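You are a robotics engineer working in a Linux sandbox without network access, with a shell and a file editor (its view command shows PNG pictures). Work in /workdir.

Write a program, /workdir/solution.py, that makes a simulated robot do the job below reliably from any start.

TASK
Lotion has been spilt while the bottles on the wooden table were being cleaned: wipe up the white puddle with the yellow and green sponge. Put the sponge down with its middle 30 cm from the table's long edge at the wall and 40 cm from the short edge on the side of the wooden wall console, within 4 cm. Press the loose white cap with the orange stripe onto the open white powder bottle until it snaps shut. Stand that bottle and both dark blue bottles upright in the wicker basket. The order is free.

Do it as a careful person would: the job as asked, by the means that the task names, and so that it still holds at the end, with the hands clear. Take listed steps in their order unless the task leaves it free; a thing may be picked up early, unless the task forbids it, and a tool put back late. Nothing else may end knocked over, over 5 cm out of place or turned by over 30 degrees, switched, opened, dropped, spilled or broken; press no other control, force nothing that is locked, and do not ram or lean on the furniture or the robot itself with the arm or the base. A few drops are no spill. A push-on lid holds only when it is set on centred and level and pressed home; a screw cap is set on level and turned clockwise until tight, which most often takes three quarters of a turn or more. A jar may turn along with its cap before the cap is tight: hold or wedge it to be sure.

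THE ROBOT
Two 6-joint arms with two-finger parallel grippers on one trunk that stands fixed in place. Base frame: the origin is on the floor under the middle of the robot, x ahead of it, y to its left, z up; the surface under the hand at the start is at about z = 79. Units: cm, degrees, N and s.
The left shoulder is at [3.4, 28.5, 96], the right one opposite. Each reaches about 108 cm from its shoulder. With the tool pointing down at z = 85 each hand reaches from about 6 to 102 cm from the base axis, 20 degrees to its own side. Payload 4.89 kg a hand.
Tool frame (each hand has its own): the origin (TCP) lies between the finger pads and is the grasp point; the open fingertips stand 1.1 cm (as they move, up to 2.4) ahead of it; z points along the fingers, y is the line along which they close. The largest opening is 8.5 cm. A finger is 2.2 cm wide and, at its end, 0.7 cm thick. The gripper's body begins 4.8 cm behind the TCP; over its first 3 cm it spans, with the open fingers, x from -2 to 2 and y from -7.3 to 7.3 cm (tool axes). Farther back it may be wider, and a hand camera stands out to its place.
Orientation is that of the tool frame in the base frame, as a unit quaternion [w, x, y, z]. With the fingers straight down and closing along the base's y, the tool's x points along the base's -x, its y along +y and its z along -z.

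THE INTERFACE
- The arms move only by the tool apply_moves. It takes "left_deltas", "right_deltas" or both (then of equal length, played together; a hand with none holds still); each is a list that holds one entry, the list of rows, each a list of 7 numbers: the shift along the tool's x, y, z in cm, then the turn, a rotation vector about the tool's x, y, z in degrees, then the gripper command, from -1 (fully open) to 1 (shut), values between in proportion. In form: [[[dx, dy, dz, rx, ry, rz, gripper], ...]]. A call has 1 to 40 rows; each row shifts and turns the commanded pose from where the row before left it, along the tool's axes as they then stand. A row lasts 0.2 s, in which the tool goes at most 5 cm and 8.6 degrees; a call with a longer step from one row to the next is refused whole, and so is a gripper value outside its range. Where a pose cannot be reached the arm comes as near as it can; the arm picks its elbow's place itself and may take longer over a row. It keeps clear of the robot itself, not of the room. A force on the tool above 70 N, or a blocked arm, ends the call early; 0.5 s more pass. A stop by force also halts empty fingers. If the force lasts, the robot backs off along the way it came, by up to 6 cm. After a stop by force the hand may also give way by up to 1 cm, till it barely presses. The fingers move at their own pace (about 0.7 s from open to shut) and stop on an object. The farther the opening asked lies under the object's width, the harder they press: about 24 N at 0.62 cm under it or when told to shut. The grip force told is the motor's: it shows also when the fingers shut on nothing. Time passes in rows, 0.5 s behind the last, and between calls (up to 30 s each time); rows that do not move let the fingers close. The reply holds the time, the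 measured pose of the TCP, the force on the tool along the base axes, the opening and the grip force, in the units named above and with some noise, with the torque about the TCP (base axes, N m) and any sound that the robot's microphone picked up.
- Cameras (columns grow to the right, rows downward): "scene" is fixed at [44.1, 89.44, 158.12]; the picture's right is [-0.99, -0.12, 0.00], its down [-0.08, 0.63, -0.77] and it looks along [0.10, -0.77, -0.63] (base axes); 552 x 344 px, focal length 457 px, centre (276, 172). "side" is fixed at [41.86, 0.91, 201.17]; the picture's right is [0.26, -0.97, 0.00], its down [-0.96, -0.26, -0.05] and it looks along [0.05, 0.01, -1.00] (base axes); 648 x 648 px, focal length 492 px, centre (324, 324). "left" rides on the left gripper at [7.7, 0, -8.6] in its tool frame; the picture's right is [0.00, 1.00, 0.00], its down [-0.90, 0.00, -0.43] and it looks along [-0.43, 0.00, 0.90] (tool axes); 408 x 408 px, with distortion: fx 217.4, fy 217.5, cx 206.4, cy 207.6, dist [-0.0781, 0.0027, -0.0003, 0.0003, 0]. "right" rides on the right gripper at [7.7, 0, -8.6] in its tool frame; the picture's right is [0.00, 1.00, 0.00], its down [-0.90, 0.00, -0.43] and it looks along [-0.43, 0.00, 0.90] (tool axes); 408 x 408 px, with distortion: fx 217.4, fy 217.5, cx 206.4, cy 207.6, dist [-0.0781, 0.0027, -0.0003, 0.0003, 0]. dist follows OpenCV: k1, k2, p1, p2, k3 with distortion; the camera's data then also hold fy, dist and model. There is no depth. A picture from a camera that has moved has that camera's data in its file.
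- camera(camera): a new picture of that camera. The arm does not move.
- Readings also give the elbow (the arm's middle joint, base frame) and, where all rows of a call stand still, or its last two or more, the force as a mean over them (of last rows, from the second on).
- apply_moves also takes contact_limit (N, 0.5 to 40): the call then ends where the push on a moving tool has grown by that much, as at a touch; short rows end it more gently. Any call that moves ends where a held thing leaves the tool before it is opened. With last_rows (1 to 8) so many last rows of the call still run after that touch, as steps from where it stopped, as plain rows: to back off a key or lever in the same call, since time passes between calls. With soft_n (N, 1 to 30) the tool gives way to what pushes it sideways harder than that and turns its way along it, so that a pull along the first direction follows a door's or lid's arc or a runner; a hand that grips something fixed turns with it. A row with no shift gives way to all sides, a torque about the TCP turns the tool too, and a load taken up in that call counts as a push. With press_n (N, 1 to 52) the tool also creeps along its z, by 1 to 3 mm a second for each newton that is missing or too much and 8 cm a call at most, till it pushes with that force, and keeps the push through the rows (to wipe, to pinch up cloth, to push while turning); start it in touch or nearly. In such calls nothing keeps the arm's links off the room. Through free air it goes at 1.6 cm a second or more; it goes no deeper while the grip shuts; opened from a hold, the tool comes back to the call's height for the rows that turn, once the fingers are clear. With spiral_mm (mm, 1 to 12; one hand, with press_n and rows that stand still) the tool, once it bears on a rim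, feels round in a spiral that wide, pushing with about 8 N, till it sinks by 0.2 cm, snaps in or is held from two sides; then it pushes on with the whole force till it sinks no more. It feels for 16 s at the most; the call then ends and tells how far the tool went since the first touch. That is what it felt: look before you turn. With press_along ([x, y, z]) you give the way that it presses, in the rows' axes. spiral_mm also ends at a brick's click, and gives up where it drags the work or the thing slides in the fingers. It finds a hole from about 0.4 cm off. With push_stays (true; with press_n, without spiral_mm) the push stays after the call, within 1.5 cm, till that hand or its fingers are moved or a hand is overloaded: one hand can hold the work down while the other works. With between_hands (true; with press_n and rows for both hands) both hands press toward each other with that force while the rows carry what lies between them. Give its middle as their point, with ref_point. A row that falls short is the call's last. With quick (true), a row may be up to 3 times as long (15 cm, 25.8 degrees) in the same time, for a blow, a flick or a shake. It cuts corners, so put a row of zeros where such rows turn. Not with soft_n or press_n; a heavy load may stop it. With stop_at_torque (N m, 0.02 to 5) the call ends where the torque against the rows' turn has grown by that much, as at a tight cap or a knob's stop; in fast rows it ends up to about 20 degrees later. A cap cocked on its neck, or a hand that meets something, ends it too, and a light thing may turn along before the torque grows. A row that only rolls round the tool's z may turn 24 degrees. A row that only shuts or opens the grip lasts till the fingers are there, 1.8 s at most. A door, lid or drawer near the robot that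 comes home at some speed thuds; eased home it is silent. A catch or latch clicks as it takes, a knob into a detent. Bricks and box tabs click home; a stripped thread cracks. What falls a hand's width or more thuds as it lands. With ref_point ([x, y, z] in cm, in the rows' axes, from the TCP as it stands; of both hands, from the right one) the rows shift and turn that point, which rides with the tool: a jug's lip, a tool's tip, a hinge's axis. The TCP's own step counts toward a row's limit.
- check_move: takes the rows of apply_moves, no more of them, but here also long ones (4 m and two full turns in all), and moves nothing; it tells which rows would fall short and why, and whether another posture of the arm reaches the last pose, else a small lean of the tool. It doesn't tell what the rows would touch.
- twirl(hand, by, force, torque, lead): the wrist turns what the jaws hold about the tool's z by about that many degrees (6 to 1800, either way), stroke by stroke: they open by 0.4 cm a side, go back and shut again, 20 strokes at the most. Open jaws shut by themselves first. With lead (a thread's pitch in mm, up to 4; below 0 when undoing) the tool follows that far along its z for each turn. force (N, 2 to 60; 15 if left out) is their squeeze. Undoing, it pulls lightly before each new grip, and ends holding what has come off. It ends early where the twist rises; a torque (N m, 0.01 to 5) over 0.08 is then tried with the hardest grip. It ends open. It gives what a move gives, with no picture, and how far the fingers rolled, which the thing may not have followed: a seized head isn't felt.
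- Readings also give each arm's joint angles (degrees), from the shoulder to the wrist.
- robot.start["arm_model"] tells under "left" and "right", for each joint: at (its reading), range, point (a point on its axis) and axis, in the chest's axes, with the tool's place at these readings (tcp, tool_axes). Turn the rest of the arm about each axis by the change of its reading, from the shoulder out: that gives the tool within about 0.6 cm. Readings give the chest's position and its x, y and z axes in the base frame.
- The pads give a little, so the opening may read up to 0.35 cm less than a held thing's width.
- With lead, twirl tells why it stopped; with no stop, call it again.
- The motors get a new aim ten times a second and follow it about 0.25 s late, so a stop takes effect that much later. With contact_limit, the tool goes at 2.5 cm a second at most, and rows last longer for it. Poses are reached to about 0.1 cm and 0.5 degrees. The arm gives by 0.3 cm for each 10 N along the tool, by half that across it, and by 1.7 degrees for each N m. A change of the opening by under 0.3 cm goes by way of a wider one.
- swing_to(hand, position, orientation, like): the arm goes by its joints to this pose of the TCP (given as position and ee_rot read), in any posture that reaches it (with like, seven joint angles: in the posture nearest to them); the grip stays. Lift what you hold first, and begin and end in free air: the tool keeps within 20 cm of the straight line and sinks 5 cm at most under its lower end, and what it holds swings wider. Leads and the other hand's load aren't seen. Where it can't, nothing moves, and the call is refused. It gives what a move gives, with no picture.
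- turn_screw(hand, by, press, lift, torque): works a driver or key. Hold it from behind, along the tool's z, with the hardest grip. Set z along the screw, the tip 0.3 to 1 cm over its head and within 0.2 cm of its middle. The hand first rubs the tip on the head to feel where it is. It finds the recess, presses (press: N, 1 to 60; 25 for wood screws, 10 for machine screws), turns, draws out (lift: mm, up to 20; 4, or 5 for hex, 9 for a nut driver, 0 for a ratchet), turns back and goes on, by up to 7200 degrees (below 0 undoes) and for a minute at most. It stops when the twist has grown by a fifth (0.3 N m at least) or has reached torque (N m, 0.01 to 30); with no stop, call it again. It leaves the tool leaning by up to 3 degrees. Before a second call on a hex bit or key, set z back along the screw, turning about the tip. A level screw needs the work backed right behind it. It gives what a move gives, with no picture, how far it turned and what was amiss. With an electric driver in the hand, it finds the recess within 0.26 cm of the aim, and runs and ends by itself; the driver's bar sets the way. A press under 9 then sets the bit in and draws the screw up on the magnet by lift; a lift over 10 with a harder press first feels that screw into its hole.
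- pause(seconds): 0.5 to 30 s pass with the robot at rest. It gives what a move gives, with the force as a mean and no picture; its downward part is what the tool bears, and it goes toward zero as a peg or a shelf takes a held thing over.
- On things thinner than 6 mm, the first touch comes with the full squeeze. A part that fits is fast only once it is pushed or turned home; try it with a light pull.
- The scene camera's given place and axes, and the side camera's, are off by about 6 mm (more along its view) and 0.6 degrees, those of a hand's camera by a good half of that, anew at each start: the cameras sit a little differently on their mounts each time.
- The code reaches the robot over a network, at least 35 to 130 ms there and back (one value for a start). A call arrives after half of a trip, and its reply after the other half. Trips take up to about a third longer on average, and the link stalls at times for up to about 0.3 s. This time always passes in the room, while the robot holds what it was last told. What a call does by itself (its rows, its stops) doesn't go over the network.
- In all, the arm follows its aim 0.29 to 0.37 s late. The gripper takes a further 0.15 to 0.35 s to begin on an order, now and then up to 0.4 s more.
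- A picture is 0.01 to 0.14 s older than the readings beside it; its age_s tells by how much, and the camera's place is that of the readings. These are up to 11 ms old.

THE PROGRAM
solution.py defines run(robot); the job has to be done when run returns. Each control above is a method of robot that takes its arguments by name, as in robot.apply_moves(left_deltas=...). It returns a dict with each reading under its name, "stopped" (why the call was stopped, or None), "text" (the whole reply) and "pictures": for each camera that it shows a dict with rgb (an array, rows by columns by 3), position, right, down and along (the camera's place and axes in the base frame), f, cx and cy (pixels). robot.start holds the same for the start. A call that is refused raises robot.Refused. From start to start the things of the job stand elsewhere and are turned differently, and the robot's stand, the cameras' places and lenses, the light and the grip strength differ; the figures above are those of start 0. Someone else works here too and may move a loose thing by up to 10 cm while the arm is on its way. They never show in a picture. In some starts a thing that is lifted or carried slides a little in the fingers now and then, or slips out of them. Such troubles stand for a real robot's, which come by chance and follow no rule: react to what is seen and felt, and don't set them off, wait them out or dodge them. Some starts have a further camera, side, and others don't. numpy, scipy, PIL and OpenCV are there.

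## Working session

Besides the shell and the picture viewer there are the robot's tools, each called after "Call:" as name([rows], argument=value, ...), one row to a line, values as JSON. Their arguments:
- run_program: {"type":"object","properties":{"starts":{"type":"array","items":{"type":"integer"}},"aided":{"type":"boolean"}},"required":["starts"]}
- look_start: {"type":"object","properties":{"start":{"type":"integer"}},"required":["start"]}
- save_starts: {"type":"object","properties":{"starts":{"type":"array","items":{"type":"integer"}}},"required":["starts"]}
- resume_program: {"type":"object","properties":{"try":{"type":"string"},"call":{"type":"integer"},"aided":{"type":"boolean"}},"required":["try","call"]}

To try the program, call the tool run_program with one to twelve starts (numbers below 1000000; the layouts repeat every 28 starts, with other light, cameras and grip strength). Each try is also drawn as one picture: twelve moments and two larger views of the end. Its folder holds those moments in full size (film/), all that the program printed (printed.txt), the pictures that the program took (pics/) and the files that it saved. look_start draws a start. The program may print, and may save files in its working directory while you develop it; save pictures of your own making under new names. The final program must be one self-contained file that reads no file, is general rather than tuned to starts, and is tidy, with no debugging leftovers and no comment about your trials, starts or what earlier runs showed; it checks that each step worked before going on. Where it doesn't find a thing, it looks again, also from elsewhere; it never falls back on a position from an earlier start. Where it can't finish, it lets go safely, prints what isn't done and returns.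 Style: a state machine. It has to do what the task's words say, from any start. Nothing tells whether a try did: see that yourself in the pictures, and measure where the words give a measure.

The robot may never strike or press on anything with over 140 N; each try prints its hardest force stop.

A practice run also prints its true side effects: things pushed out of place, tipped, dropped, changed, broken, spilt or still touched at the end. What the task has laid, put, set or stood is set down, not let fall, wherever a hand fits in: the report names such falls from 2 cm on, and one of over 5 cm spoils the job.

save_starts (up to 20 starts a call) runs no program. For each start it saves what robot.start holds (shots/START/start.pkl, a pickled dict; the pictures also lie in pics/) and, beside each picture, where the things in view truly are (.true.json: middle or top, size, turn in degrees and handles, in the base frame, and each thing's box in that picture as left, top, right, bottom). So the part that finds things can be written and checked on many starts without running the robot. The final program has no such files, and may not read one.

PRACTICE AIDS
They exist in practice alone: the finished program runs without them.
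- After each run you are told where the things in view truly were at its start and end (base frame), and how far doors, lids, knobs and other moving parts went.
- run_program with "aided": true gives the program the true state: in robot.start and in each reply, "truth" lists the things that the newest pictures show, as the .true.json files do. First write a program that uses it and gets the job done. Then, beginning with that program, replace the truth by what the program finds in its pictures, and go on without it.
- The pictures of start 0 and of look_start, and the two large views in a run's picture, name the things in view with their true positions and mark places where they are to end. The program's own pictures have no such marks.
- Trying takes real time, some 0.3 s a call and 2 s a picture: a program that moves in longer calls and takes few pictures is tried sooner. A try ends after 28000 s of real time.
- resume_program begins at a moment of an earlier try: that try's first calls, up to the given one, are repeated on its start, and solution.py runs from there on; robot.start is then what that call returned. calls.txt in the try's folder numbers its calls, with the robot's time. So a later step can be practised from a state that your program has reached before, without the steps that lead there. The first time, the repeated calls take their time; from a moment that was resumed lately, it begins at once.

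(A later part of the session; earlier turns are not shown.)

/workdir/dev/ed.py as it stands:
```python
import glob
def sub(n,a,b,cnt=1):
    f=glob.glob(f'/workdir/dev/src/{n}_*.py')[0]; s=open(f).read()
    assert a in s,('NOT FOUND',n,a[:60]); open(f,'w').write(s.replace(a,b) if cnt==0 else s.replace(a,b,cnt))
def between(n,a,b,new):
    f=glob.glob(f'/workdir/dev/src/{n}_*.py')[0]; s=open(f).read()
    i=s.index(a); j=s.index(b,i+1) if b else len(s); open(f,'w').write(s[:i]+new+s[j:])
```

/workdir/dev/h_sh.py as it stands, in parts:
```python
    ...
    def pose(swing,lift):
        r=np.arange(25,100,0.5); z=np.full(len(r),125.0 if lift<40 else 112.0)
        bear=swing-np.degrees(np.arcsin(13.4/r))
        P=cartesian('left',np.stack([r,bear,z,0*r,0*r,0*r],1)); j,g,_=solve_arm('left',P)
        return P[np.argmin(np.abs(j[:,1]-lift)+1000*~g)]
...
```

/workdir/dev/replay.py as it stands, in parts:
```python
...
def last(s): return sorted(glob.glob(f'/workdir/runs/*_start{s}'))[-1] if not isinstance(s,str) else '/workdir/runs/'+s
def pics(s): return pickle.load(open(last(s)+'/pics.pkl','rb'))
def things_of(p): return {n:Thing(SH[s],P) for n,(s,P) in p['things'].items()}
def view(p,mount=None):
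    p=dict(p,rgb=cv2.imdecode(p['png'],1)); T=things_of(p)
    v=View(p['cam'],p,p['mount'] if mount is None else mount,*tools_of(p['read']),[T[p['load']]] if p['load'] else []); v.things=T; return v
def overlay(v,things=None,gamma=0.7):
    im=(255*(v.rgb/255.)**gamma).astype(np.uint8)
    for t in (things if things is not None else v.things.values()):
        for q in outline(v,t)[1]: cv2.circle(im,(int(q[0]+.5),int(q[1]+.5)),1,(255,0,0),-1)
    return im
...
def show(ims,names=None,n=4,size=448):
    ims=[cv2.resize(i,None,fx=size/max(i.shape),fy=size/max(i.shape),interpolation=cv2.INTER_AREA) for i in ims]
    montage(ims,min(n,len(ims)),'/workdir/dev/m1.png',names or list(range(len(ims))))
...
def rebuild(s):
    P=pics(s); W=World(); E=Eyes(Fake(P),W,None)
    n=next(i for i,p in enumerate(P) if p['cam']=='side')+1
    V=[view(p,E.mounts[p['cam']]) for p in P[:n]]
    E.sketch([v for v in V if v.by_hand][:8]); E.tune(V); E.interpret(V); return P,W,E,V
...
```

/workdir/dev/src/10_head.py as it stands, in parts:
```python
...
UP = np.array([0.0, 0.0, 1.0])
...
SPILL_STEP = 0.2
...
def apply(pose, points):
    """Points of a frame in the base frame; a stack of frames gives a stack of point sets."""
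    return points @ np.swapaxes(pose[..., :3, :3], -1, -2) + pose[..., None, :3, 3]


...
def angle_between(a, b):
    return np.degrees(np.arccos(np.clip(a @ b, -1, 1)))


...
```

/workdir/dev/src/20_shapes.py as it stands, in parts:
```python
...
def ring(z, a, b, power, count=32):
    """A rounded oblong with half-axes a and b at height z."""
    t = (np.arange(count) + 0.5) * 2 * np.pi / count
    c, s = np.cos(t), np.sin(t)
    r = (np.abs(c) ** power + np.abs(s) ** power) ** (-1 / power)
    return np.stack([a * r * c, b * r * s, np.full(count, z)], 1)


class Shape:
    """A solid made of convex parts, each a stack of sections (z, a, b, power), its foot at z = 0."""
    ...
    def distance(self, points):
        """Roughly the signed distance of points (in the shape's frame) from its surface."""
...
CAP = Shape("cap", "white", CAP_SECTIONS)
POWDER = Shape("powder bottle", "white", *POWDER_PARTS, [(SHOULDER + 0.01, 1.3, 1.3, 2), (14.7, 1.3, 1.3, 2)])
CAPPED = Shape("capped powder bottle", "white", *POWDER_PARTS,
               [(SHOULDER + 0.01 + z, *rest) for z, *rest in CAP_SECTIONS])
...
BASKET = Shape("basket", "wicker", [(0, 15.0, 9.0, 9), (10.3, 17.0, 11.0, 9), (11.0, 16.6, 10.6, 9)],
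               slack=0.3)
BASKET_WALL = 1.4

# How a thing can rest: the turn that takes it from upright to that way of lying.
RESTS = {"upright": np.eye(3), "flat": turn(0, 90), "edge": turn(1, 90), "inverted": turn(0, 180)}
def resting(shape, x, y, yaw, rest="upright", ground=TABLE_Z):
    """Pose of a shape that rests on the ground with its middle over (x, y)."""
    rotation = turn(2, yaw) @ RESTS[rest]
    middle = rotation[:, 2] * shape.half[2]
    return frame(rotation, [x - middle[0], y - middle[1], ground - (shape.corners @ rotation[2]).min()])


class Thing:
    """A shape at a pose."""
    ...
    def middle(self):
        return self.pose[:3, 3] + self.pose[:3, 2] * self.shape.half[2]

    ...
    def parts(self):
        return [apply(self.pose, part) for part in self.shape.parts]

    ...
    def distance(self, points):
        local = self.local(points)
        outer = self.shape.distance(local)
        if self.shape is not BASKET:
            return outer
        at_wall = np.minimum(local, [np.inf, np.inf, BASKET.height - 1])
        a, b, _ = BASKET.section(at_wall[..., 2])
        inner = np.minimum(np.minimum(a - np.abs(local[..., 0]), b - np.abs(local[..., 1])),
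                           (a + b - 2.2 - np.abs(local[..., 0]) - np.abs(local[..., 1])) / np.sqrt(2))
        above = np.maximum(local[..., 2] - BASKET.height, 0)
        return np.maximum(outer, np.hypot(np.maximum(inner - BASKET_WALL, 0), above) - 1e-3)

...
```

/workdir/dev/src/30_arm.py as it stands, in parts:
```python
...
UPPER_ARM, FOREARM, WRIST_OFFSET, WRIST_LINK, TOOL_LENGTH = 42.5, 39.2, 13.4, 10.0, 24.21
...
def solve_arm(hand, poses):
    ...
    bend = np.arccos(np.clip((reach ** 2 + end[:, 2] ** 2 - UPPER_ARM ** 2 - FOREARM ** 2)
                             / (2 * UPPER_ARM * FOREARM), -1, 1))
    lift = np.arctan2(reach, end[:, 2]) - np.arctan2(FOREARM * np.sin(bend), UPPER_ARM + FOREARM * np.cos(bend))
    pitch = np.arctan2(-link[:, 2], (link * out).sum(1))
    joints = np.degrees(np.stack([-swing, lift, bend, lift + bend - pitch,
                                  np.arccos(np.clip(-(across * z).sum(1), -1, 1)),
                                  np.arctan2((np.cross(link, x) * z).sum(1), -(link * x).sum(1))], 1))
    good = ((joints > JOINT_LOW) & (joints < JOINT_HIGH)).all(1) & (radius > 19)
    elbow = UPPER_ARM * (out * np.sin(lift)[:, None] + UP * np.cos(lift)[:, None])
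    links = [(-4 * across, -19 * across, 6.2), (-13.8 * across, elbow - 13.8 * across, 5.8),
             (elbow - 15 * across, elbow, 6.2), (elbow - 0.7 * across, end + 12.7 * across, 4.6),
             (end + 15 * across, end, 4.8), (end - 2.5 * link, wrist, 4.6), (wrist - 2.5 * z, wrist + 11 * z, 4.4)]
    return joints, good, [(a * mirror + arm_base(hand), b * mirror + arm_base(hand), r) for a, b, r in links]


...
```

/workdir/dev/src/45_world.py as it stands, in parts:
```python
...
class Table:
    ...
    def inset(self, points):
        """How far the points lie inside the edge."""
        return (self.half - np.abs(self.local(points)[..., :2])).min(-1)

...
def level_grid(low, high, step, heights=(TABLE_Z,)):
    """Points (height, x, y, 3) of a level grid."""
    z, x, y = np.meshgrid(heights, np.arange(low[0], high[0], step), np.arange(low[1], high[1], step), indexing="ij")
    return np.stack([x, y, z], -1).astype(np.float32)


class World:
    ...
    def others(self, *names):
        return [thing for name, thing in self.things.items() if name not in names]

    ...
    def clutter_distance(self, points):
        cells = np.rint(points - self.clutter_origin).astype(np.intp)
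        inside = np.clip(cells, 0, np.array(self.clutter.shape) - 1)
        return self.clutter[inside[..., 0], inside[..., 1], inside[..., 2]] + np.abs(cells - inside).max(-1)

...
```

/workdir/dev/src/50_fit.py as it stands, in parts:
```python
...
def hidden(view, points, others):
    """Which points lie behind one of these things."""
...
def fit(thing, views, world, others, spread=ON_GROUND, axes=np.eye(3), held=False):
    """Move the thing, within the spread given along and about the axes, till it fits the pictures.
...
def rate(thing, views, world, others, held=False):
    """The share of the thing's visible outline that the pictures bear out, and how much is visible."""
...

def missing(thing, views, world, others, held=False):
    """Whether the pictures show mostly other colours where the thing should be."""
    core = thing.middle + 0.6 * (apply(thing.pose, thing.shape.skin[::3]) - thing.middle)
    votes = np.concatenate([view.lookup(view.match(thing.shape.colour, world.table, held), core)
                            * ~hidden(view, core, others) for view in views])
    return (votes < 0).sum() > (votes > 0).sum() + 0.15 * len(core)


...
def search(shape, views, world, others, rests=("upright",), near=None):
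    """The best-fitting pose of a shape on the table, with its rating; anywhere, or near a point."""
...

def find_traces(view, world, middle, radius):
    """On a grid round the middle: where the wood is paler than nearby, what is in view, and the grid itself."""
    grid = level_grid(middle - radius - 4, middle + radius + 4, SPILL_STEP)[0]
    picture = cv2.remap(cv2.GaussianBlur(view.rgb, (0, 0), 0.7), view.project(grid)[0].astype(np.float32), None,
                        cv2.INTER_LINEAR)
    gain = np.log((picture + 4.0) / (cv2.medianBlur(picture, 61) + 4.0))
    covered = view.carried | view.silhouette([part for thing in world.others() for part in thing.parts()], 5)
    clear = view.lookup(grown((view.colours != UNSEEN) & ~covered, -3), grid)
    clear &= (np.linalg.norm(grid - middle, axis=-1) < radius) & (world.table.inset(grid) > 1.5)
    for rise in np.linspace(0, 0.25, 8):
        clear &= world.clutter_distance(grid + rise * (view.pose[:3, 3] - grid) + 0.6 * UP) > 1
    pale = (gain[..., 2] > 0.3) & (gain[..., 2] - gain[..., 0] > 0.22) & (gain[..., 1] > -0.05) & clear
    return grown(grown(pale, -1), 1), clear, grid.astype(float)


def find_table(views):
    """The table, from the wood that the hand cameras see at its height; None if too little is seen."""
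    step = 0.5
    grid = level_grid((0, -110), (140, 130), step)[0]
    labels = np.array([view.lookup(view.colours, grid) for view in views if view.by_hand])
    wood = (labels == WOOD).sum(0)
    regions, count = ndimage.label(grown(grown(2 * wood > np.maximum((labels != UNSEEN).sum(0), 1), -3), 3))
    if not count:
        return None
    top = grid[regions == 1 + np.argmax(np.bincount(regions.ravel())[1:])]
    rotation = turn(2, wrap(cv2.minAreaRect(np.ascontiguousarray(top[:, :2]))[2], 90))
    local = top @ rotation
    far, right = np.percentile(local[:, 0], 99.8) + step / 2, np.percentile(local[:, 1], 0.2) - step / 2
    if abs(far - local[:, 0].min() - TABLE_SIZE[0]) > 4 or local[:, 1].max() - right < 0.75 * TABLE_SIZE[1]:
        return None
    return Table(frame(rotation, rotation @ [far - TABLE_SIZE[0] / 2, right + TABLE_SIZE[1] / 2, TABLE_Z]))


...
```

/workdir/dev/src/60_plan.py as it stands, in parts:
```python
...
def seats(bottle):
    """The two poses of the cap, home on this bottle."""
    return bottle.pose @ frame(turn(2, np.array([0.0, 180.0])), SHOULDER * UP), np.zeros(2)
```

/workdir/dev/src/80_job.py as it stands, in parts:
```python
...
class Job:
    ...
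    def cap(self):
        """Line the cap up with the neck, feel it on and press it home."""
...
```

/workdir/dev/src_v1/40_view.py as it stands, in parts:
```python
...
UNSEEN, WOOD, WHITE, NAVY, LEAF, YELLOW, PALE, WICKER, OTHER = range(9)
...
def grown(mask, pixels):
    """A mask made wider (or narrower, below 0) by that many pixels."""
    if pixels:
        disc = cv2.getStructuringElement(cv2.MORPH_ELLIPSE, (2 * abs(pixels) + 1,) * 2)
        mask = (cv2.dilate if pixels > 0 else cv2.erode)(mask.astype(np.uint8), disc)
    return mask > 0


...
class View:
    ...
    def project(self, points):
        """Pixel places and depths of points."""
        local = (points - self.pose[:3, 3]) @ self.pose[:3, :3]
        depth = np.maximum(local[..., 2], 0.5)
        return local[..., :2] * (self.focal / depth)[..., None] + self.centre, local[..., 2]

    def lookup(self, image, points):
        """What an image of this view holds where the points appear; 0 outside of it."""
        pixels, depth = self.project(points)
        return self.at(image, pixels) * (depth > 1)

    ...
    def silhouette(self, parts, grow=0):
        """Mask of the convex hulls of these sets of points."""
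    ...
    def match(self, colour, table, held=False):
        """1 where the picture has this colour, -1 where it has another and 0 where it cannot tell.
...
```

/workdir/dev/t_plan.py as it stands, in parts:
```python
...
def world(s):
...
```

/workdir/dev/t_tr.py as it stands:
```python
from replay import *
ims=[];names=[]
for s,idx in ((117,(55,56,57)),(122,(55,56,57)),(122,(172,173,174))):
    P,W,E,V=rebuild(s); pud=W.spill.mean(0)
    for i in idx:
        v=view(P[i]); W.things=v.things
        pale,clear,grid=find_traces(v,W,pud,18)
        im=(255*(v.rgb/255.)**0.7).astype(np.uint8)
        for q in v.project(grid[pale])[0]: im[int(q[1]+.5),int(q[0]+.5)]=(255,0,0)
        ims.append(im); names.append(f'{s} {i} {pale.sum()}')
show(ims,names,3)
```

```bash
cd /workdir/dev; cp -r src src_v2; cat > e6.py <<'E'
from ed import *
# --- arm and basket hull
sub(30,'''    elbow = UPPER_ARM * (out * np.sin(lift)[:, None] + UP * np.cos(lift)[:, None])
    links = [(-4 * across, -19 * across, 6.2), (-13.8 * across, elbow - 13.8 * across, 5.8),
             (elbow - 15 * across, elbow, 6.2), (elbow - 0.7 * across, end + 12.7 * across, 4.6),''',
'''    elbow = UPPER_ARM * (out * np.sin(lift)[:, None] + UP * np.cos(lift)[:, None])
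    links = [(-4 * across, -19 * across, 6.2), (-0.025 * elbow - 14 * across, elbow - 14 * across, 6.8),
             (elbow - 15 * across, elbow, 6.2), (elbow - 0.7 * across, end + 12.7 * across, 5.2),''')
sub(20,'''BASKET_WALL = 1.4
''','''BASKET_HULL = Shape("basket", "wicker", [(0, 15.0, 9.0, 99), (10.3, 17.0, 11.0, 99), (11.0, 17.0, 11.0, 99)])
BASKET_WALL = 1.4
''')
sub(20,'''        outer = self.shape.distance(local)
        if self.shape is not BASKET:
            return outer
''','''        if self.shape is not BASKET:
            return self.shape.distance(local)
''')
sub(20,'''np.maximum(outer, np.hypot''','''np.maximum(BASKET_HULL.distance(local), np.hypot''')
# --- traces
between(50,'def find_traces','def find_table','''def find_traces(view, world, middle, radius):
    """On a grid round the middle: where the wood is paler than nearby, what is in view, and the grid itself."""
    grid = level_grid(middle - radius - 6, middle + radius + 6, SPILL_STEP)[0]
    covered = view.carried | view.silhouette([part for thing in world.others() for part in thing.parts()], 5)
    clear = view.lookup(grown((view.colours != UNSEEN) & ~covered, -3), grid) & (world.table.inset(grid) > 1.5)
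    for rise in np.linspace(0, 0.25, 8):
        clear &= world.clutter_distance(grid + rise * (view.pose[:3, 3] - grid) + 0.6 * UP) > 1
    clear = grown(clear, -2)
    picture = cv2.remap(cv2.GaussianBlur(view.rgb, (0, 0), 0.7), view.project(grid)[0].astype(np.float32), None,
                        cv2.INTER_LINEAR)
    wood = clear & (view.lookup(view.colours, grid) == WOOD)
    usual = np.where(wood[..., None], picture, np.median(picture[wood], 0) if wood.any() else 0).astype(np.uint8)
    gain = np.log((picture + 4.0) / (cv2.medianBlur(usual, 61) + 4.0))
    clear &= (np.linalg.norm(grid - middle, axis=-1) < radius) & wood.any()
    pale = (gain[..., 2] > 0.3) & (gain[..., 2] - gain[..., 0] > 0.22) & (gain[..., 1] > -0.05) & clear
    return grown(grown(pale, -1), 1), clear, grid.astype(float)


''')
E
python e6.py; cat t_plan.py; sed -i 's/,18)/,15)/' t_tr.py; cat h_wipe.py; ls ../runs | head -40 | tr '\n' ' '
```

```text
from data import *
import time
exec(source(80))
CL=pickle.load(open('clutter59.pkl','rb'))
class B: pass
def world(s):
    L,tab=layout(s); W=World(); W.table=Table(frame(np.eye(3),tab)); W.clutter=CL[0]; W.clutter_origin=CL[1]+tab
    nb=0
    for k,x,y,yaw in L:
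        sh={'blue':BLUE,'green':GREEN,'powder':POWDER,'basket':BASKET,'sponge':SPONGE,'cap':CAP}[k]
        n={'blue':['blue bottle','other blue bottle'][nb%2],'green':'green bottle','powder':'powder bottle'}.get(k,k); nb+=k=='blue'
        W.things[n]=Thing(sh,resting(sh,x,y,yaw))
    g=level_grid(np.array(tab)+[-7.5,-29.5,0],np.array(tab)+[-2.5,-24.5,0],0.2).reshape(-1,3).astype(float); W.spill=g
    return W
def job(W):
    J=Job.__new__(Job); J.world=W; J.planner=P=Planner(W,{}); P.tools.update({h:P.park(h) for h in HANDS}); J.eyes=B(); J.eyes.shapes=dict(WANTED)
    J.tries=Counter(); J.fell=set(); J.surveys_in_vain=1; J.wiped=False; return J
def simulate(J):
    W,P=J.world,J.planner; out=''
    for _ in range(10):
        if J.choose()!=J.take: break
        t,g=J.task,J.grasp; th=W.things[t.name]; load=Load(t.name,th.shape,inverse(g.pose)@th.pose)
        P.tools.update({h:P.park(h) for h in HANDS})
        c,p=P.placing(g.hand,load,g.width,t.spots()); spot=p@load.hold
        r1=P.route(g.hand,backed(g.pose,APPROACH),open_gap(g.width)); r2=P.route(g.hand,raised(p,P.hover(th.shape,spot)),g.width,load,start=raised(g.pose,LIFT))
        W.things[t.name]=Thing(th.shape,spot)
        r3=P.route(g.hand,P.park(g.hand),open_gap(g.width),start=backed(p,APPROACH))
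        out+=f' {t.name[:2]}{"*" if t.delay>90 else ""} {g.hand[0]} c{g.cost:.1f}+{c:.1f} t{tool_angles(g.pose)[1]:.0f} w{g.width:.0f}{"" if all(r is not None for r in (r1,r2,r3)) else " NOROUTE"+str([r is None for r in (r1,r2,r3)])};'
        if t.state==J.cap: del W.things['cap']; J.eyes.shapes['powder bottle']=CAPPED; W.things['powder bottle']=Thing(CAPPED,W.things['powder bottle'].pose)
        if t.state==J.wipe:
            if P.stroke(g.hand,load,4.3,W.spill) is None: out+=' NOSTROKE'
            W.spill=W.spill[:0]; J.wiped=True; W.things['sponge']=Thing(SPONGE,resting(SPONGE,*W.table.sponge_goal[:2],0))
    return out+' '+str(J.undone() or '')
if __name__=='__main__':
  for s in (map(int,sys.argv[1:]) if sys.argv[1:] else range(28)):
    t0=time.time(); print(s,simulate(job(world(s))),round(time.time()-t0),flush=True)

def HOOK(job):
    import os
    b, e, w = job.body, job.eyes, job.world
    job.survey()
    v = {(60, 10): 0, (65, 15): 1, (70, 10): 2, (60, 15): 3}[tuple(int(5 * round(x / 5)) for x in w.table.pose[:2, 3])]
    print("variant", v, os.getcwd(), len(w.spill), np.ptp(w.spill, axis=0))
    job.task = [t for t in job.tasks() if t.state == job.wipe][0]
    job.grasp = job.planner.transfer("sponge", job.task.spots())[1]
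    job.take(); job.lift(); h = b.hand; c = job.puddle = w.spill.mean(0)
    pose = job.planner.placing(h, b.load, b.gaps[h], sponge_spots(c))[1]; spot = pose @ b.load.hold
    ang = np.radians(np.arange(0, 360 * 4 + 1, 30)); r = np.minimum(ang / 4, 1)
    pts = {0: [(0, 0)] + [(3, 0), (-3, 0)] * 3 + [(0, 0)] + [(0, 2), (0, -2)] * 2 + [(0, 0)],
           1: np.stack([2 * r * np.cos(ang), 2 * r * np.sin(ang)], 1),
           2: [(-8, 0), (5, 0)],
           3: np.stack([3.5 * ang / ang[-1] * np.cos(ang), 3.5 * ang / ang[-1] * np.sin(ang)], 1)}[v]
    corners = np.array([shifted(pose, spot[:3, :2] @ p) for p in np.array(pts, float)])
    for rep in range(3):
        b.travel(h, raised(corners[0], 3))
        b.line(h, raised(corners[0], -1.5), 0.4, contact_limit=3)
        depth = b.tools[h][2, 3] - corners[0][2, 3] - 0.5
        b.lines(h, raised(corners, depth), 0.3 if v == 2 else 0.7); f = b.force(h)
        job.lift(); t = job.inspect(); print(rep, "F", f, "traces", len(t), [(len(p), _r(spot[:3, :2].T @ (p.mean(0) - c), 1)) for p in patches(t)] if len(t) else "")
    b.lower()
003_start0 004_start8 005_start36 006_start36 007_start36 008_start36 009_start58 009_start59 009_start60 009_start62 009_start65 009_start66 010_start100 010_start101 010_start102 010_start103 011_start100 011_start104 011_start105 011_start106 012_start107 012_start108 012_start109 012_start110 012_start111 012_start112 012_start113 012_start114 012_start115 012_start116 012_start117 012_start118 013_start100 013_start108 013_start111 013_start114 014_start100 014_start107 014_start115 014_start117 
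```

```bash
cd /workdir/dev; grep -H "traces" ../runs/01[34]_start1*/printed.txt | cut -c1-200; cat > t_tr.py <<'E'
from replay import *
import re
ims=[];names=[]
for s in sys.argv[1:]:
    P,W,E,V=rebuild(s); pud=W.spill.mean(0)
    L=open(last(s)+'/log.txt').read().splitlines(); groups=[]; cur=[]
    for l in L:
        m=re.match(r'\d+ pic (left|right) (\d+)',l)
        if m: cur.append(int(m[2]))
        elif 'traces' in l: groups.append((cur[-3:],l.split()[1])); cur=[]
    for idx,old in groups:
        tot=False
        for i in idx:
            v=view(P[i]); W.things=v.things
            tot=tot|find_traces(v,W,pud,15)[0]
        print(s,idx,'old',old,'new',tot.sum(),flush=True)
E
python t_tr.py 015_start117 015_start122 014_start100 014_start115 014_start117 014_start107
```

```text
../runs/014_start100/printed.txt:0 F [2.1 1.1 3.8] traces 336 [(310, [5.0, 0.2]), (26, [2.0, 2.6])]
../runs/014_start100/printed.txt:1 F [3.2 0.4 3.9] traces 0 
../runs/014_start100/printed.txt:2 F [1.9 1.4 4.6] traces 0 
../runs/014_start107/printed.txt:0 F [-0.1  2.7  4.3] traces 222 [(222, [3.2, -5.2])]
../runs/014_start107/printed.txt:1 F [0.  3.2 3. ] traces 586 [(586, [4.9, -6.5])]
../runs/014_start107/printed.txt:2 F [-0.8  2.9  4.7] traces 766 [(766, [5.9, -6.4])]
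../runs/014_start117/printed.txt:0 F [0.5 1.7 3.8] traces 0 
../runs/014_start117/printed.txt:1 F [0.4 1.5 3.3] traces 0 
../runs/014_start117/printed.txt:2 F [0.5 2.6 3.6] traces 0 
015_start117 [55, 56, 57] old 56 new 0
015_start117 [58, 59, 60] old 45 new 0
015_start117 [61, 62, 63] old 41 new 0
015_start117 [64, 65, 66] old 46 new 0
015_start117 [115, 116, 117] old 0 new 0
015_start122 [55, 56, 57] old 55 new 0
015_start122 [172, 173, 174] old 106 new 0
015_start122 [193, 194, 195] old 0 new 0
014_start100 [18, 19, 20] old 336 new 490
014_start100 [21, 22, 23] old 0 new 0
014_start100 [24, 25, 26] old 0 new 0
014_start117 [18, 19, 20] old 0 new 0
014_start117 [21, 22, 23] old 0 new 0
014_start117 [24, 25, 26] old 0 new 0
014_start107 [17, 18, 19] old 222 new 256
014_start107 [20, 21, 22] old 586 new 612
014_start107 [23, 24, 25] old 766 new 781
```

```bash
cd /workdir/dev; cat > e6.py <<'E'
from ed import *
sub(20,'''POWDER = Shape(''','''POWDER = Shape(''')
sub(20,'''# How a thing can rest''','''# Spots on the cap's orange stripe and in its socket: the spot, white on both sides of it, and its normal.
STRIPE = ring(2.35, 3.5, 2.04, 2.8, 24)
CAP_MARKS = np.vstack([np.stack([STRIPE, STRIPE - 0.8 * UP, STRIPE + 0.8 * UP, STRIPE * [1 / 12, 1 / 4, 0]], 1),
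                       [[[0, y, 0], [-2.3, y, 0], [2.3, y, 0], -UP] for y in np.linspace(-0.6, 0.6, 8)]])

# How a thing can rest''')
sub(50,'''def missing(''','''def marked(cap, views, others):
    """How clearly the pictures show the stripe and the socket where they are on a cap at this pose."""
    points, normals = apply(cap.pose, CAP_MARKS[:, :3]), CAP_MARKS[:, 3] @ cap.pose[:3, :3].T
    contrasts = []
    for view in views:
        rays, pixels = view.pose[:3, 3] - points[:, 0], view.project(points)[0]
        facing = (rays * normals).sum(1) / np.linalg.norm(rays, axis=1) / np.linalg.norm(normals, axis=1)
        shown = ((facing > 0.3) & (view.lookup(view.colours, points) != UNSEEN).all(1)
                 & (np.linalg.norm(pixels[:, 1] - pixels[:, 2], axis=1) > 3) & ~hidden(view, points[:, 0], others))
        blue = cv2.remap(view.rgb, pixels.astype(np.float32), None, cv2.INTER_LINEAR)[shown, :, 2] + 4.0
        contrasts += np.clip(np.log(blue[:, 1:].min(1) / blue[:, 0]), -0.1, 0.3).tolist()
    return sum(contrasts) / (len(contrasts) + 5)


def missing(''')
E
python e6.py; cat > t_x.py <<'E'
from replay import *
def surveys(s):
    P=pics(s); L=open(last(s)+'/log.txt').read().splitlines(); out=[]; cur=None
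    for l in L:
        if l.startswith('== survey'): cur=[]
        elif cur is not None and ' pic ' in l: cur.append(int(l.split()[-1]))
        elif l.startswith('    table') and cur: out.append(cur); cur=None
    return P,out
if __name__=='__main__':
  for s,ks in (('015_start107',(0,1,2,6,7,8)),('015_start120',(0,1,2)),('015_start108',(0,)),('015_start111',(0,)),('015_start114',(0,)),('015_start119',(0,))):
    _,W,E,V=rebuild(s); P,S=surveys(s)
    for k in ks:
        if k>=len(S): continue
        V=[view(P[i],E.mounts[P[i]['cam']]) for i in S[k]]
        W.things=things_of(P[S[k][-1]+1]); c=W.things.pop('cap',None)
        if c is None: continue
        out=''
        for rest,dy in (('upright',0),('inverted',0),('flat',0),('flat',180)):
            t=fit(Thing(CAP,resting(CAP,*c.middle[:2],c.yaw+dy,rest)),V,W,W.others())
            out+=f' | {rest} {rate(t,V,W,W.others()).share:.2f} m {marked(t,V,W.others()):.3f}'
        print(s,k,c.middle.round(0),out,flush=True)
E
cp t_x.py t_marks.py; python t_x.py
```

```text
015_start107 0 [67.  7. 81.]  | upright 0.82 m -0.004 | inverted 0.81 m -0.044 | flat 0.79 m -0.091 | flat 0.79 m -0.052
015_start107 1 [63.  7. 81.]  | upright 0.74 m -0.019 | inverted 0.74 m -0.065 | flat 0.70 m -0.076 | flat 0.71 m -0.059
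015_start107 2 [64.  7. 81.]  | upright 0.83 m 0.001 | inverted 0.83 m -0.063 | flat 0.78 m -0.075 | flat 0.76 m -0.053
015_start107 6 [63.  7. 81.]  | upright 0.72 m -0.005 | inverted 0.71 m -0.053 | flat 0.66 m -0.074 | flat 0.69 m -0.051
015_start107 7 [63.  7. 81.]  | upright 0.66 m -0.088 | inverted 0.62 m -0.090 | flat 0.84 m 0.117 | flat 0.75 m -0.082
015_start107 8 [63.  7. 81.]  | upright 0.61 m -0.079 | inverted 0.56 m -0.086 | flat 0.82 m 0.087 | flat 0.77 m -0.085
015_start120 0 [67. 12. 81.]  | upright 0.90 m -0.041 | inverted 0.85 m -0.064 | flat 0.79 m -0.089 | flat 0.80 m -0.054
015_start120 1 [91. 50. 81.]  | upright 0.53 m -0.060 | inverted 0.63 m -0.093 | flat 0.50 m -0.043 | flat 0.52 m -0.066
015_start120 2 [91. 50. 81.]  | upright 0.49 m -0.067 | inverted 0.60 m -0.088 | flat 0.56 m -0.050 | flat 0.55 m -0.066
015_start108 0 [67.  7. 81.]  | upright 0.84 m 0.139 | inverted 0.85 m -0.048 | flat 0.78 m -0.085 | flat 0.78 m -0.047
015_start111 0 [72.  2. 81.]  | upright 0.88 m 0.018 | inverted 0.90 m -0.063 | flat 0.81 m -0.091 | flat 0.79 m -0.047
015_start114 0 [67.  7. 81.]  | upright 0.88 m 0.088 | inverted 0.87 m -0.060 | flat 0.79 m -0.090 | flat 0.81 m -0.047
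015_start119 0 [67.  7. 81.]  | upright 0.87 m 0.061 | inverted 0.86 m -0.050 | flat 0.78 m -0.091 | flat 0.76 m -0.051
```

```bash
cd /workdir/dev; cat > t_x.py <<'E'
from t_marks import *
zs=np.arange(1.0,3.7,0.15); print(' '*24,' '.join(f'{z:4.2f}' for z in zs))
for s,ks in (('015_start107',(0,7)),('015_start120',(0,)),('015_start108',(0,)),('015_start111',(0,))):
    _,W,E,V=rebuild(s); P,S=surveys(s)
    for k in ks:
        V=[view(P[i],E.mounts[P[i]['cam']]) for i in S[k]]
        W.things=things_of(P[S[k][-1]+1]); c=W.things.pop('cap')
        for v in V:
            n=(STRIPE*[1/12,1/4,0])@c.pose[:3,:3].T; pts=apply(c.pose,STRIPE); r=v.pose[:3,3]-pts
            f=(r*n).sum(1)/np.linalg.norm(r,axis=1)/np.linalg.norm(n,axis=1); ok=(f>0.35)&(v.lookup(v.colours,pts)!=UNSEEN)&~hidden(v,pts,W.others())
            if ok.sum()<3: continue
            g=apply(c.pose,STRIPE[ok][:,None]*[1,1,0]+zs[:,None]*UP)
            im=cv2.remap(v.rgb,v.project(g)[0].astype(np.float32),None,cv2.INTER_LINEAR)+4.0
            print(f'{s[-3:]} {k} {v.name:5} n{ok.sum():2} f{f[ok].mean():.2f}  ',' '.join(f'{x:4.2f}' for x in np.log(im[...,0]/im[...,2]).mean(0)))
E
python t_x.py
```

```text
                         1.00 1.15 1.30 1.45 1.60 1.75 1.90 2.05 2.20 2.35 2.50 2.65 2.80 2.95 3.10 3.25 3.40 3.55 3.70
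107 0 left  n 6 f0.44   0.28 0.28 0.29 0.30 0.32 0.34 0.36 0.38 0.39 0.36 0.33 0.29 0.25 0.21 0.17 0.13 0.11 0.08 0.06
107 0 left  n 6 f0.52   0.14 0.18 0.23 0.29 0.36 0.44 0.51 0.58 0.64 0.56 0.47 0.38 0.29 0.22 0.17 0.13 0.10 0.07 0.06
107 0 right n 6 f0.51   0.36 0.36 0.37 0.38 0.39 0.40 0.41 0.41 0.40 0.37 0.33 0.29 0.26 0.22 0.19 0.17 0.14 0.12 0.11
107 0 right n 3 f0.42   0.36 0.36 0.38 0.40 0.43 0.45 0.46 0.45 0.43 0.38 0.34 0.30 0.25 0.21 0.19 0.16 0.14 0.13 0.11
107 0 right n 4 f0.45   0.45 0.45 0.45 0.47 0.49 0.50 0.51 0.49 0.47 0.42 0.36 0.30 0.25 0.21 0.18 0.15 0.13 0.12 0.10
107 0 right n 6 f0.60   0.44 0.43 0.42 0.45 0.47 0.51 0.54 0.55 0.52 0.48 0.41 0.35 0.30 0.24 0.20 0.16 0.14 0.11 0.10
107 0 right n 7 f0.70   0.44 0.42 0.41 0.42 0.44 0.46 0.48 0.49 0.49 0.46 0.42 0.37 0.33 0.28 0.24 0.20 0.17 0.15 0.13
107 0 left  n 6 f0.49   0.30 0.29 0.29 0.30 0.30 0.32 0.32 0.33 0.32 0.31 0.28 0.25 0.21 0.18 0.15 0.13 0.10 0.08 0.06
107 0 scene n 7 f0.62   0.24 0.23 0.24 0.25 0.28 0.32 0.37 0.40 0.39 0.37 0.33 0.28 0.24 0.20 0.18 0.15 0.13 0.11 0.10
107 7 left  n 3 f0.55   0.06 0.07 0.07 0.08 0.09 0.11 0.14 0.18 0.23 0.32 0.43 0.58 0.75 0.79 0.76 0.63 0.54 0.50 0.51
107 7 left  n10 f0.80   0.02 0.02 0.02 0.02 0.03 0.04 0.07 0.13 0.27 0.45 0.70 0.88 0.76 0.51 0.31 0.21 0.18 0.21 0.28
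107 7 left  n10 f0.78   0.03 0.03 0.04 0.04 0.05 0.07 0.12 0.21 0.36 0.52 0.70 0.71 0.58 0.40 0.28 0.25 0.29 0.38 0.55
107 7 left  n 9 f0.76   0.08 0.07 0.08 0.09 0.10 0.14 0.20 0.28 0.37 0.45 0.48 0.47 0.38 0.30 0.24 0.22 0.25 0.34 0.49
107 7 right n 9 f0.75   0.09 0.08 0.08 0.09 0.10 0.12 0.14 0.19 0.24 0.29 0.35 0.39 0.41 0.39 0.34 0.28 0.23 0.19 0.17
107 7 right n 9 f0.81   0.08 0.08 0.08 0.07 0.08 0.09 0.11 0.16 0.25 0.36 0.49 0.57 0.52 0.40 0.29 0.21 0.17 0.17 0.21
107 7 right n10 f0.74   0.09 0.09 0.09 0.10 0.10 0.12 0.15 0.19 0.27 0.35 0.43 0.46 0.42 0.35 0.27 0.22 0.22 0.25 0.33
107 7 right n 9 f0.74   0.12 0.12 0.12 0.12 0.14 0.17 0.20 0.24 0.28 0.32 0.35 0.34 0.32 0.29 0.26 0.25 0.26 0.29 0.35
107 7 right n 8 f0.72   0.20 0.20 0.20 0.21 0.22 0.25 0.28 0.31 0.34 0.37 0.37 0.37 0.36 0.34 0.32 0.30 0.27 0.26 0.26
107 7 left  n 9 f0.79   0.04 0.03 0.03 0.03 0.04 0.06 0.10 0.15 0.23 0.34 0.45 0.52 0.51 0.45 0.33 0.24 0.17 0.14 0.13
107 7 scene n 9 f0.72   0.13 0.12 0.12 0.12 0.13 0.14 0.17 0.22 0.26 0.31 0.34 0.35 0.36 0.36 0.30 0.25 0.21 0.17 0.16
107 7 side  n10 f0.80   0.05 0.05 0.05 0.06 0.06 0.06 0.06 0.10 0.24 0.41 0.71 1.06 1.01 0.74 0.43 0.25 0.18 0.20 0.21
120 0 left  n 6 f0.43   0.35 0.34 0.34 0.33 0.33 0.33 0.32 0.31 0.28 0.26 0.24 0.21 0.18 0.16 0.14 0.12 0.09 0.07 0.06
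120 0 left  n 5 f0.52   0.43 0.41 0.41 0.42 0.43 0.44 0.46 0.44 0.41 0.37 0.33 0.28 0.23 0.19 0.16 0.13 0.10 0.08 0.06
120 0 right n 7 f0.51   0.26 0.27 0.27 0.28 0.30 0.30 0.31 0.31 0.30 0.27 0.24 0.20 0.16 0.13 0.10 0.08 0.05 0.03 0.02
120 0 right n 4 f0.45   0.29 0.30 0.31 0.34 0.36 0.39 0.42 0.42 0.40 0.37 0.31 0.25 0.20 0.15 0.11 0.08 0.06 0.04 0.03
120 0 right n 5 f0.47   0.32 0.32 0.33 0.34 0.38 0.42 0.44 0.45 0.43 0.41 0.35 0.30 0.24 0.19 0.15 0.11 0.09 0.07 0.05
120 0 right n 6 f0.62   0.35 0.33 0.32 0.33 0.36 0.40 0.42 0.44 0.43 0.39 0.35 0.29 0.24 0.18 0.14 0.10 0.07 0.05 0.03
120 0 right n 7 f0.71   0.36 0.32 0.32 0.32 0.34 0.36 0.38 0.39 0.37 0.35 0.32 0.27 0.24 0.20 0.15 0.12 0.09 0.06 0.04
120 0 left  n 6 f0.53   0.31 0.30 0.30 0.30 0.31 0.31 0.31 0.31 0.29 0.27 0.25 0.22 0.18 0.15 0.13 0.11 0.09 0.07 0.06
120 0 scene n 7 f0.59   0.35 0.32 0.31 0.31 0.32 0.35 0.39 0.44 0.45 0.43 0.38 0.33 0.28 0.24 0.20 0.17 0.14 0.12 0.11
108 0 left  n 7 f0.42   0.27 0.26 0.26 0.27 0.28 0.29 0.31 0.30 0.29 0.26 0.23 0.20 0.17 0.13 0.10 0.07 0.05 0.03 0.02
108 0 left  n 6 f0.52   0.27 0.26 0.27 0.30 0.32 0.38 0.44 0.47 0.45 0.43 0.36 0.29 0.22 0.18 0.13 0.09 0.07 0.04 0.03
108 0 right n 6 f0.51   0.29 0.30 0.31 0.34 0.39 0.45 0.51 0.54 0.50 0.44 0.37 0.31 0.25 0.20 0.16 0.13 0.11 0.09 0.07
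108 0 right n 3 f0.42   0.35 0.33 0.34 0.38 0.41 0.47 0.56 0.65 0.62 0.61 0.53 0.40 0.31 0.25 0.19 0.15 0.12 0.10 0.08
108 0 right n 4 f0.44   0.42 0.40 0.40 0.42 0.46 0.50 0.57 0.65 0.70 0.72 0.65 0.52 0.41 0.32 0.25 0.20 0.16 0.13 0.10
108 0 right n 6 f0.60   0.34 0.33 0.34 0.35 0.41 0.47 0.56 0.65 0.72 0.65 0.57 0.46 0.35 0.27 0.21 0.16 0.13 0.10 0.08
108 0 left  n 7 f0.68   0.22 0.21 0.20 0.22 0.26 0.30 0.36 0.44 0.48 0.45 0.41 0.32 0.24 0.17 0.12 0.08 0.05 0.02 0.00
108 0 right n 7 f0.70   0.33 0.32 0.32 0.33 0.35 0.38 0.45 0.55 0.66 0.63 0.52 0.44 0.36 0.29 0.24 0.20 0.15 0.13 0.11
108 0 left  n 7 f0.65   0.23 0.21 0.22 0.23 0.26 0.31 0.36 0.39 0.41 0.39 0.33 0.26 0.20 0.15 0.11 0.07 0.05 0.03 0.01
108 0 scene n 4 f0.49   0.23 0.21 0.21 0.21 0.22 0.24 0.27 0.28 0.27 0.24 0.21 0.18 0.14 0.12 0.09 0.06 0.04 0.02 0.00
111 0 left  n 5 f0.57   0.33 0.30 0.29 0.29 0.30 0.32 0.34 0.37 0.38 0.35 0.31 0.25 0.17 0.11 0.06 0.02 -0.01 -0.04 -0.06
111 0 right n 6 f0.55   0.23 0.22 0.23 0.24 0.26 0.29 0.31 0.32 0.33 0.30 0.25 0.21 0.16 0.12 0.08 0.05 0.02 -0.00 -0.03
111 0 left  n 8 f0.66   0.15 0.14 0.13 0.16 0.17 0.20 0.24 0.27 0.29 0.30 0.27 0.21 0.16 0.11 0.07 0.03 0.00 -0.02 -0.04
111 0 right n 8 f0.67   0.23 0.20 0.20 0.21 0.23 0.25 0.27 0.28 0.29 0.29 0.25 0.21 0.18 0.13 0.09 0.06 0.03 0.00 -0.02
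111 0 left  n 4 f0.77   0.16 0.16 0.17 0.18 0.21 0.25 0.30 0.34 0.35 0.32 0.27 0.21 0.15 0.10 0.05 0.01 -0.01 -0.03 -0.05
111 0 scene n 6 f0.53   0.17 0.16 0.14 0.12 0.13 0.14 0.15 0.16 0.17 0.15 0.12 0.09 0.07 0.04 0.01 -0.01 -0.03 -0.05 -0.07
```

```bash
cd /workdir/dev; cat > e6.py <<'E'
from ed import *
between(20,"# Spots on the cap's","# How a thing can rest",'''# Spots on the cap's orange stripe and in its socket: the spot, white on both sides of it, and its normal.
STRIPE = ring(2.65, 3.5, 2.04, 2.8, 24)
CAP_MARKS = np.vstack([np.stack([STRIPE, STRIPE - 0.9 * UP, STRIPE + 0.7 * UP, STRIPE * [0.1, 0.5, 0]], 1),
                       [[[0, y, 0], [-2.3, y, 0], [2.3, y, 0], -UP] for y in np.linspace(-0.6, 0.6, 8)]])

''')
between(50,'def marked(','def missing(','''def marked(cap, views, others):
    """How clearly the cap shows its stripe or its socket on top, where this pose has them; an upright one has neither."""
    marks = CAP_MARKS[CAP_MARKS[:, 3] @ cap.pose[2, :3] > 0.3]
    if not len(marks):
        return 0.0
    points, contrasts = apply(cap.pose, marks[:, :3]), []
    for view in views:
        pixels = view.project(points)[0].astype(np.float32)
        shown = (view.lookup(view.colours, points) != UNSEEN).all(1) & ~hidden(view, points[:, 0], others)
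        if angle_between(UP, (view.pose[:3, 3] - cap.middle) / np.linalg.norm(view.pose[:3, 3] - cap.middle)) < 45:
            blue = cv2.remap(view.rgb, pixels, None, cv2.INTER_LINEAR)[shown, :, 2] + 4.0
            contrasts += np.clip(np.log(blue[:, 1:].mean(1) / blue[:, 0]) - 0.06, -0.2, 0.2).tolist()
    return sum(contrasts) / (len(contrasts) + 5)


''')
E
python e6.py; python t_marks.py
```

```text
015_start107 0 [67.  7. 81.]  | upright 0.82 m 0.000 | inverted 0.81 m -0.082 | flat 0.79 m -0.149 | flat 0.79 m -0.111
015_start107 1 [63.  7. 81.]  | upright 0.74 m 0.000 | inverted 0.74 m -0.062 | flat 0.70 m -0.141 | flat 0.71 m -0.128
015_start107 2 [64.  7. 81.]  | upright 0.83 m 0.000 | inverted 0.83 m -0.055 | flat 0.78 m -0.132 | flat 0.76 m -0.125
015_start107 6 [63.  7. 81.]  | upright 0.72 m 0.000 | inverted 0.71 m -0.066 | flat 0.66 m -0.132 | flat 0.69 m -0.124
015_start107 7 [63.  7. 81.]  | upright 0.66 m 0.000 | inverted 0.62 m -0.128 | flat 0.84 m 0.186 | flat 0.75 m -0.142
015_start107 8 [63.  7. 81.]  | upright 0.61 m 0.000 | inverted 0.56 m -0.123 | flat 0.82 m 0.179 | flat 0.77 m -0.165
015_start120 0 [67. 12. 81.]  | upright 0.90 m 0.000 | inverted 0.85 m -0.095 | flat 0.79 m -0.146 | flat 0.80 m -0.116
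015_start120 1 [91. 50. 81.]  | upright 0.53 m 0.000 | inverted 0.63 m -0.173 | flat 0.50 m -0.076 | flat 0.52 m -0.084
015_start120 2 [91. 50. 81.]  | upright 0.49 m 0.000 | inverted 0.60 m -0.148 | flat 0.56 m -0.084 | flat 0.55 m -0.075
015_start108 0 [67.  7. 81.]  | upright 0.84 m 0.000 | inverted 0.85 m -0.082 | flat 0.78 m -0.141 | flat 0.78 m -0.104
015_start111 0 [72.  2. 81.]  | upright 0.88 m 0.000 | inverted 0.90 m -0.085 | flat 0.81 m -0.140 | flat 0.79 m -0.104
015_start114 0 [67.  7. 81.]  | upright 0.88 m 0.000 | inverted 0.87 m -0.080 | flat 0.79 m -0.138 | flat 0.81 m -0.108
015_start119 0 [67.  7. 81.]  | upright 0.87 m 0.000 | inverted 0.86 m -0.077 | flat 0.78 m -0.143 | flat 0.76 m -0.110
```

```bash
cd /workdir/dev; cat > t_x.py <<'E'
from t_marks import *
s='015_start107'
_,W,E,V=rebuild(s); P,S=surveys(s)
V=[view(P[i],E.mounts[P[i]['cam']]) for i in S[7]]
W.things=things_of(P[S[7][-1]+1]); W.things.pop('basket',None)
t=Thing(BASKET,resting(BASKET,30.7,50.8,91))
print(rate(t,V,W,W.others()),[ (v.name,round(r.share,2),r.count) for v in V for r in [rate(t,[v],W,W.others())]])
f=fit(Thing(BASKET,resting(BASKET,28.5,48.3,90)),V,W,W.others()); print(f.middle,rate(f,V,W,W.others()))
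f,r=search(BASKET,V,W,W.others()); print(f.middle,f.yaw,r)
f,r=search(BASKET,V,W,[]); print(f.middle,f.yaw,r)
V=[v for v in V if rate(t,[v],W,W.others()).count>0]
show([overlay(v,[t]) for v in V[:4]]+[PAL[v.colours] for v in V[:4]],n=4,size=330)
for s in ('015_start107','015_start108','015_start111','015_start114','015_start119','015_start121','015_start123'):
    _,W,E,V=rebuild(s); P,S=surveys(s)
    for k in (0,1,-1)[:3 if len(S)>2 else 2]:
        V=[view(P[i],E.mounts[P[i]['cam']]) for i in S[k]]
        W.things=things_of(P[min(S[k][-1]+1,len(P)-1)]); b=W.things.pop('powder bottle')
        print(s,k,b.shape.name,[round(rate(Thing(sh,b.pose),V,W,W.others()).share,2) for sh in (POWDER,CAPPED)],'cap at seat',rate(Thing(CAP,seats(b)[0][0]),V,W,W.others()))
E
python t_x.py
```

```text
Rating(share=np.float64(0.9094202898550725), count=271) [('left', np.float64(0.92), 70), ('left', 0.0, 0), ('left', np.float64(0.17), 1), ('left', np.float64(0.83), 30), ('right', 0.0, 0), ('right', 0.0, 0), ('right', np.float64(0.29), 2), ('right', 0.0, 0), ('right', np.float64(0.63), 25), ('left', np.float64(0.85), 28), ('right', np.float64(0.53), 10), ('scene', np.float64(0.79), 66), ('side', np.float64(0.89), 39)]
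[30.5103742  50.78437606 84.5       ] Rating(share=np.float64(0.92), count=270)
[24.59828463 44.93390256 84.5       ] 0.25883078606219656 Rating(share=np.float64(0.5743801652892562), count=237)
[30.50850605 50.78307068 84.5       ] 91.29332735393417 Rating(share=np.float64(0.8833922261484098), count=278)
015_start107 0 powder bottle [np.float64(0.97), np.float64(0.75)] cap at seat Rating(share=np.float64(0.28776978417266186), count=273)
015_start107 1 powder bottle [np.float64(0.94), np.float64(0.7)] cap at seat Rating(share=np.float64(0.2831858407079646), count=108)
015_start107 -1 capped powder bottle [np.float64(0.49), np.float64(0.89)] cap at seat Rating(share=np.float64(0.7127659574468085), count=183)
015_start108 0 powder bottle [np.float64(0.97), np.float64(0.75)] cap at seat Rating(share=np.float64(0.29178470254957506), count=348)
015_start108 1 capped powder bottle [np.float64(0.67), np.float64(0.93)] cap at seat Rating(share=np.float64(0.5911602209944752), count=176)
015_start111 0 powder bottle [np.float64(0.98), np.float64(0.79)] cap at seat Rating(share=np.float64(0.25925925925925924), count=292)
015_start111 1 capped powder bottle [np.float64(0.8), np.float64(0.96)] cap at seat Rating(share=np.float64(0.7133333333333334), count=145)
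015_start114 0 powder bottle [np.float64(0.97), np.float64(0.78)] cap at seat Rating(share=np.float64(0.31986531986531985), count=292)
015_start114 1 capped powder bottle [np.float64(0.76), np.float64(0.95)] cap at seat Rating(share=np.float64(0.5277777777777778), count=139)
015_start119 0 powder bottle [np.float64(0.95), np.float64(0.77)] cap at seat Rating(share=np.float64(0.28027681660899656), count=284)
015_start119 1 capped powder bottle [np.float64(0.74), np.float64(0.92)] cap at seat Rating(share=np.float64(0.6022727272727273), count=171)
015_start121 0 powder bottle [np.float64(0.94), np.float64(0.89)] cap at seat Rating(share=np.float64(0.20588235294117646), count=29)
015_start121 1 capped powder bottle [np.float64(0.74), np.float64(0.9)] cap at seat Rating(share=np.float64(0.6190476190476191), count=100)
015_start123 0 powder bottle [np.float64(0.98), np.float64(0.79)] cap at seat Rating(share=np.float64(0.2767527675276753), count=266)
015_start123 1 capped powder bottle [np.float64(0.66), np.float64(0.89)] cap at seat Rating(share=np.float64(0.6875), count=155)
```

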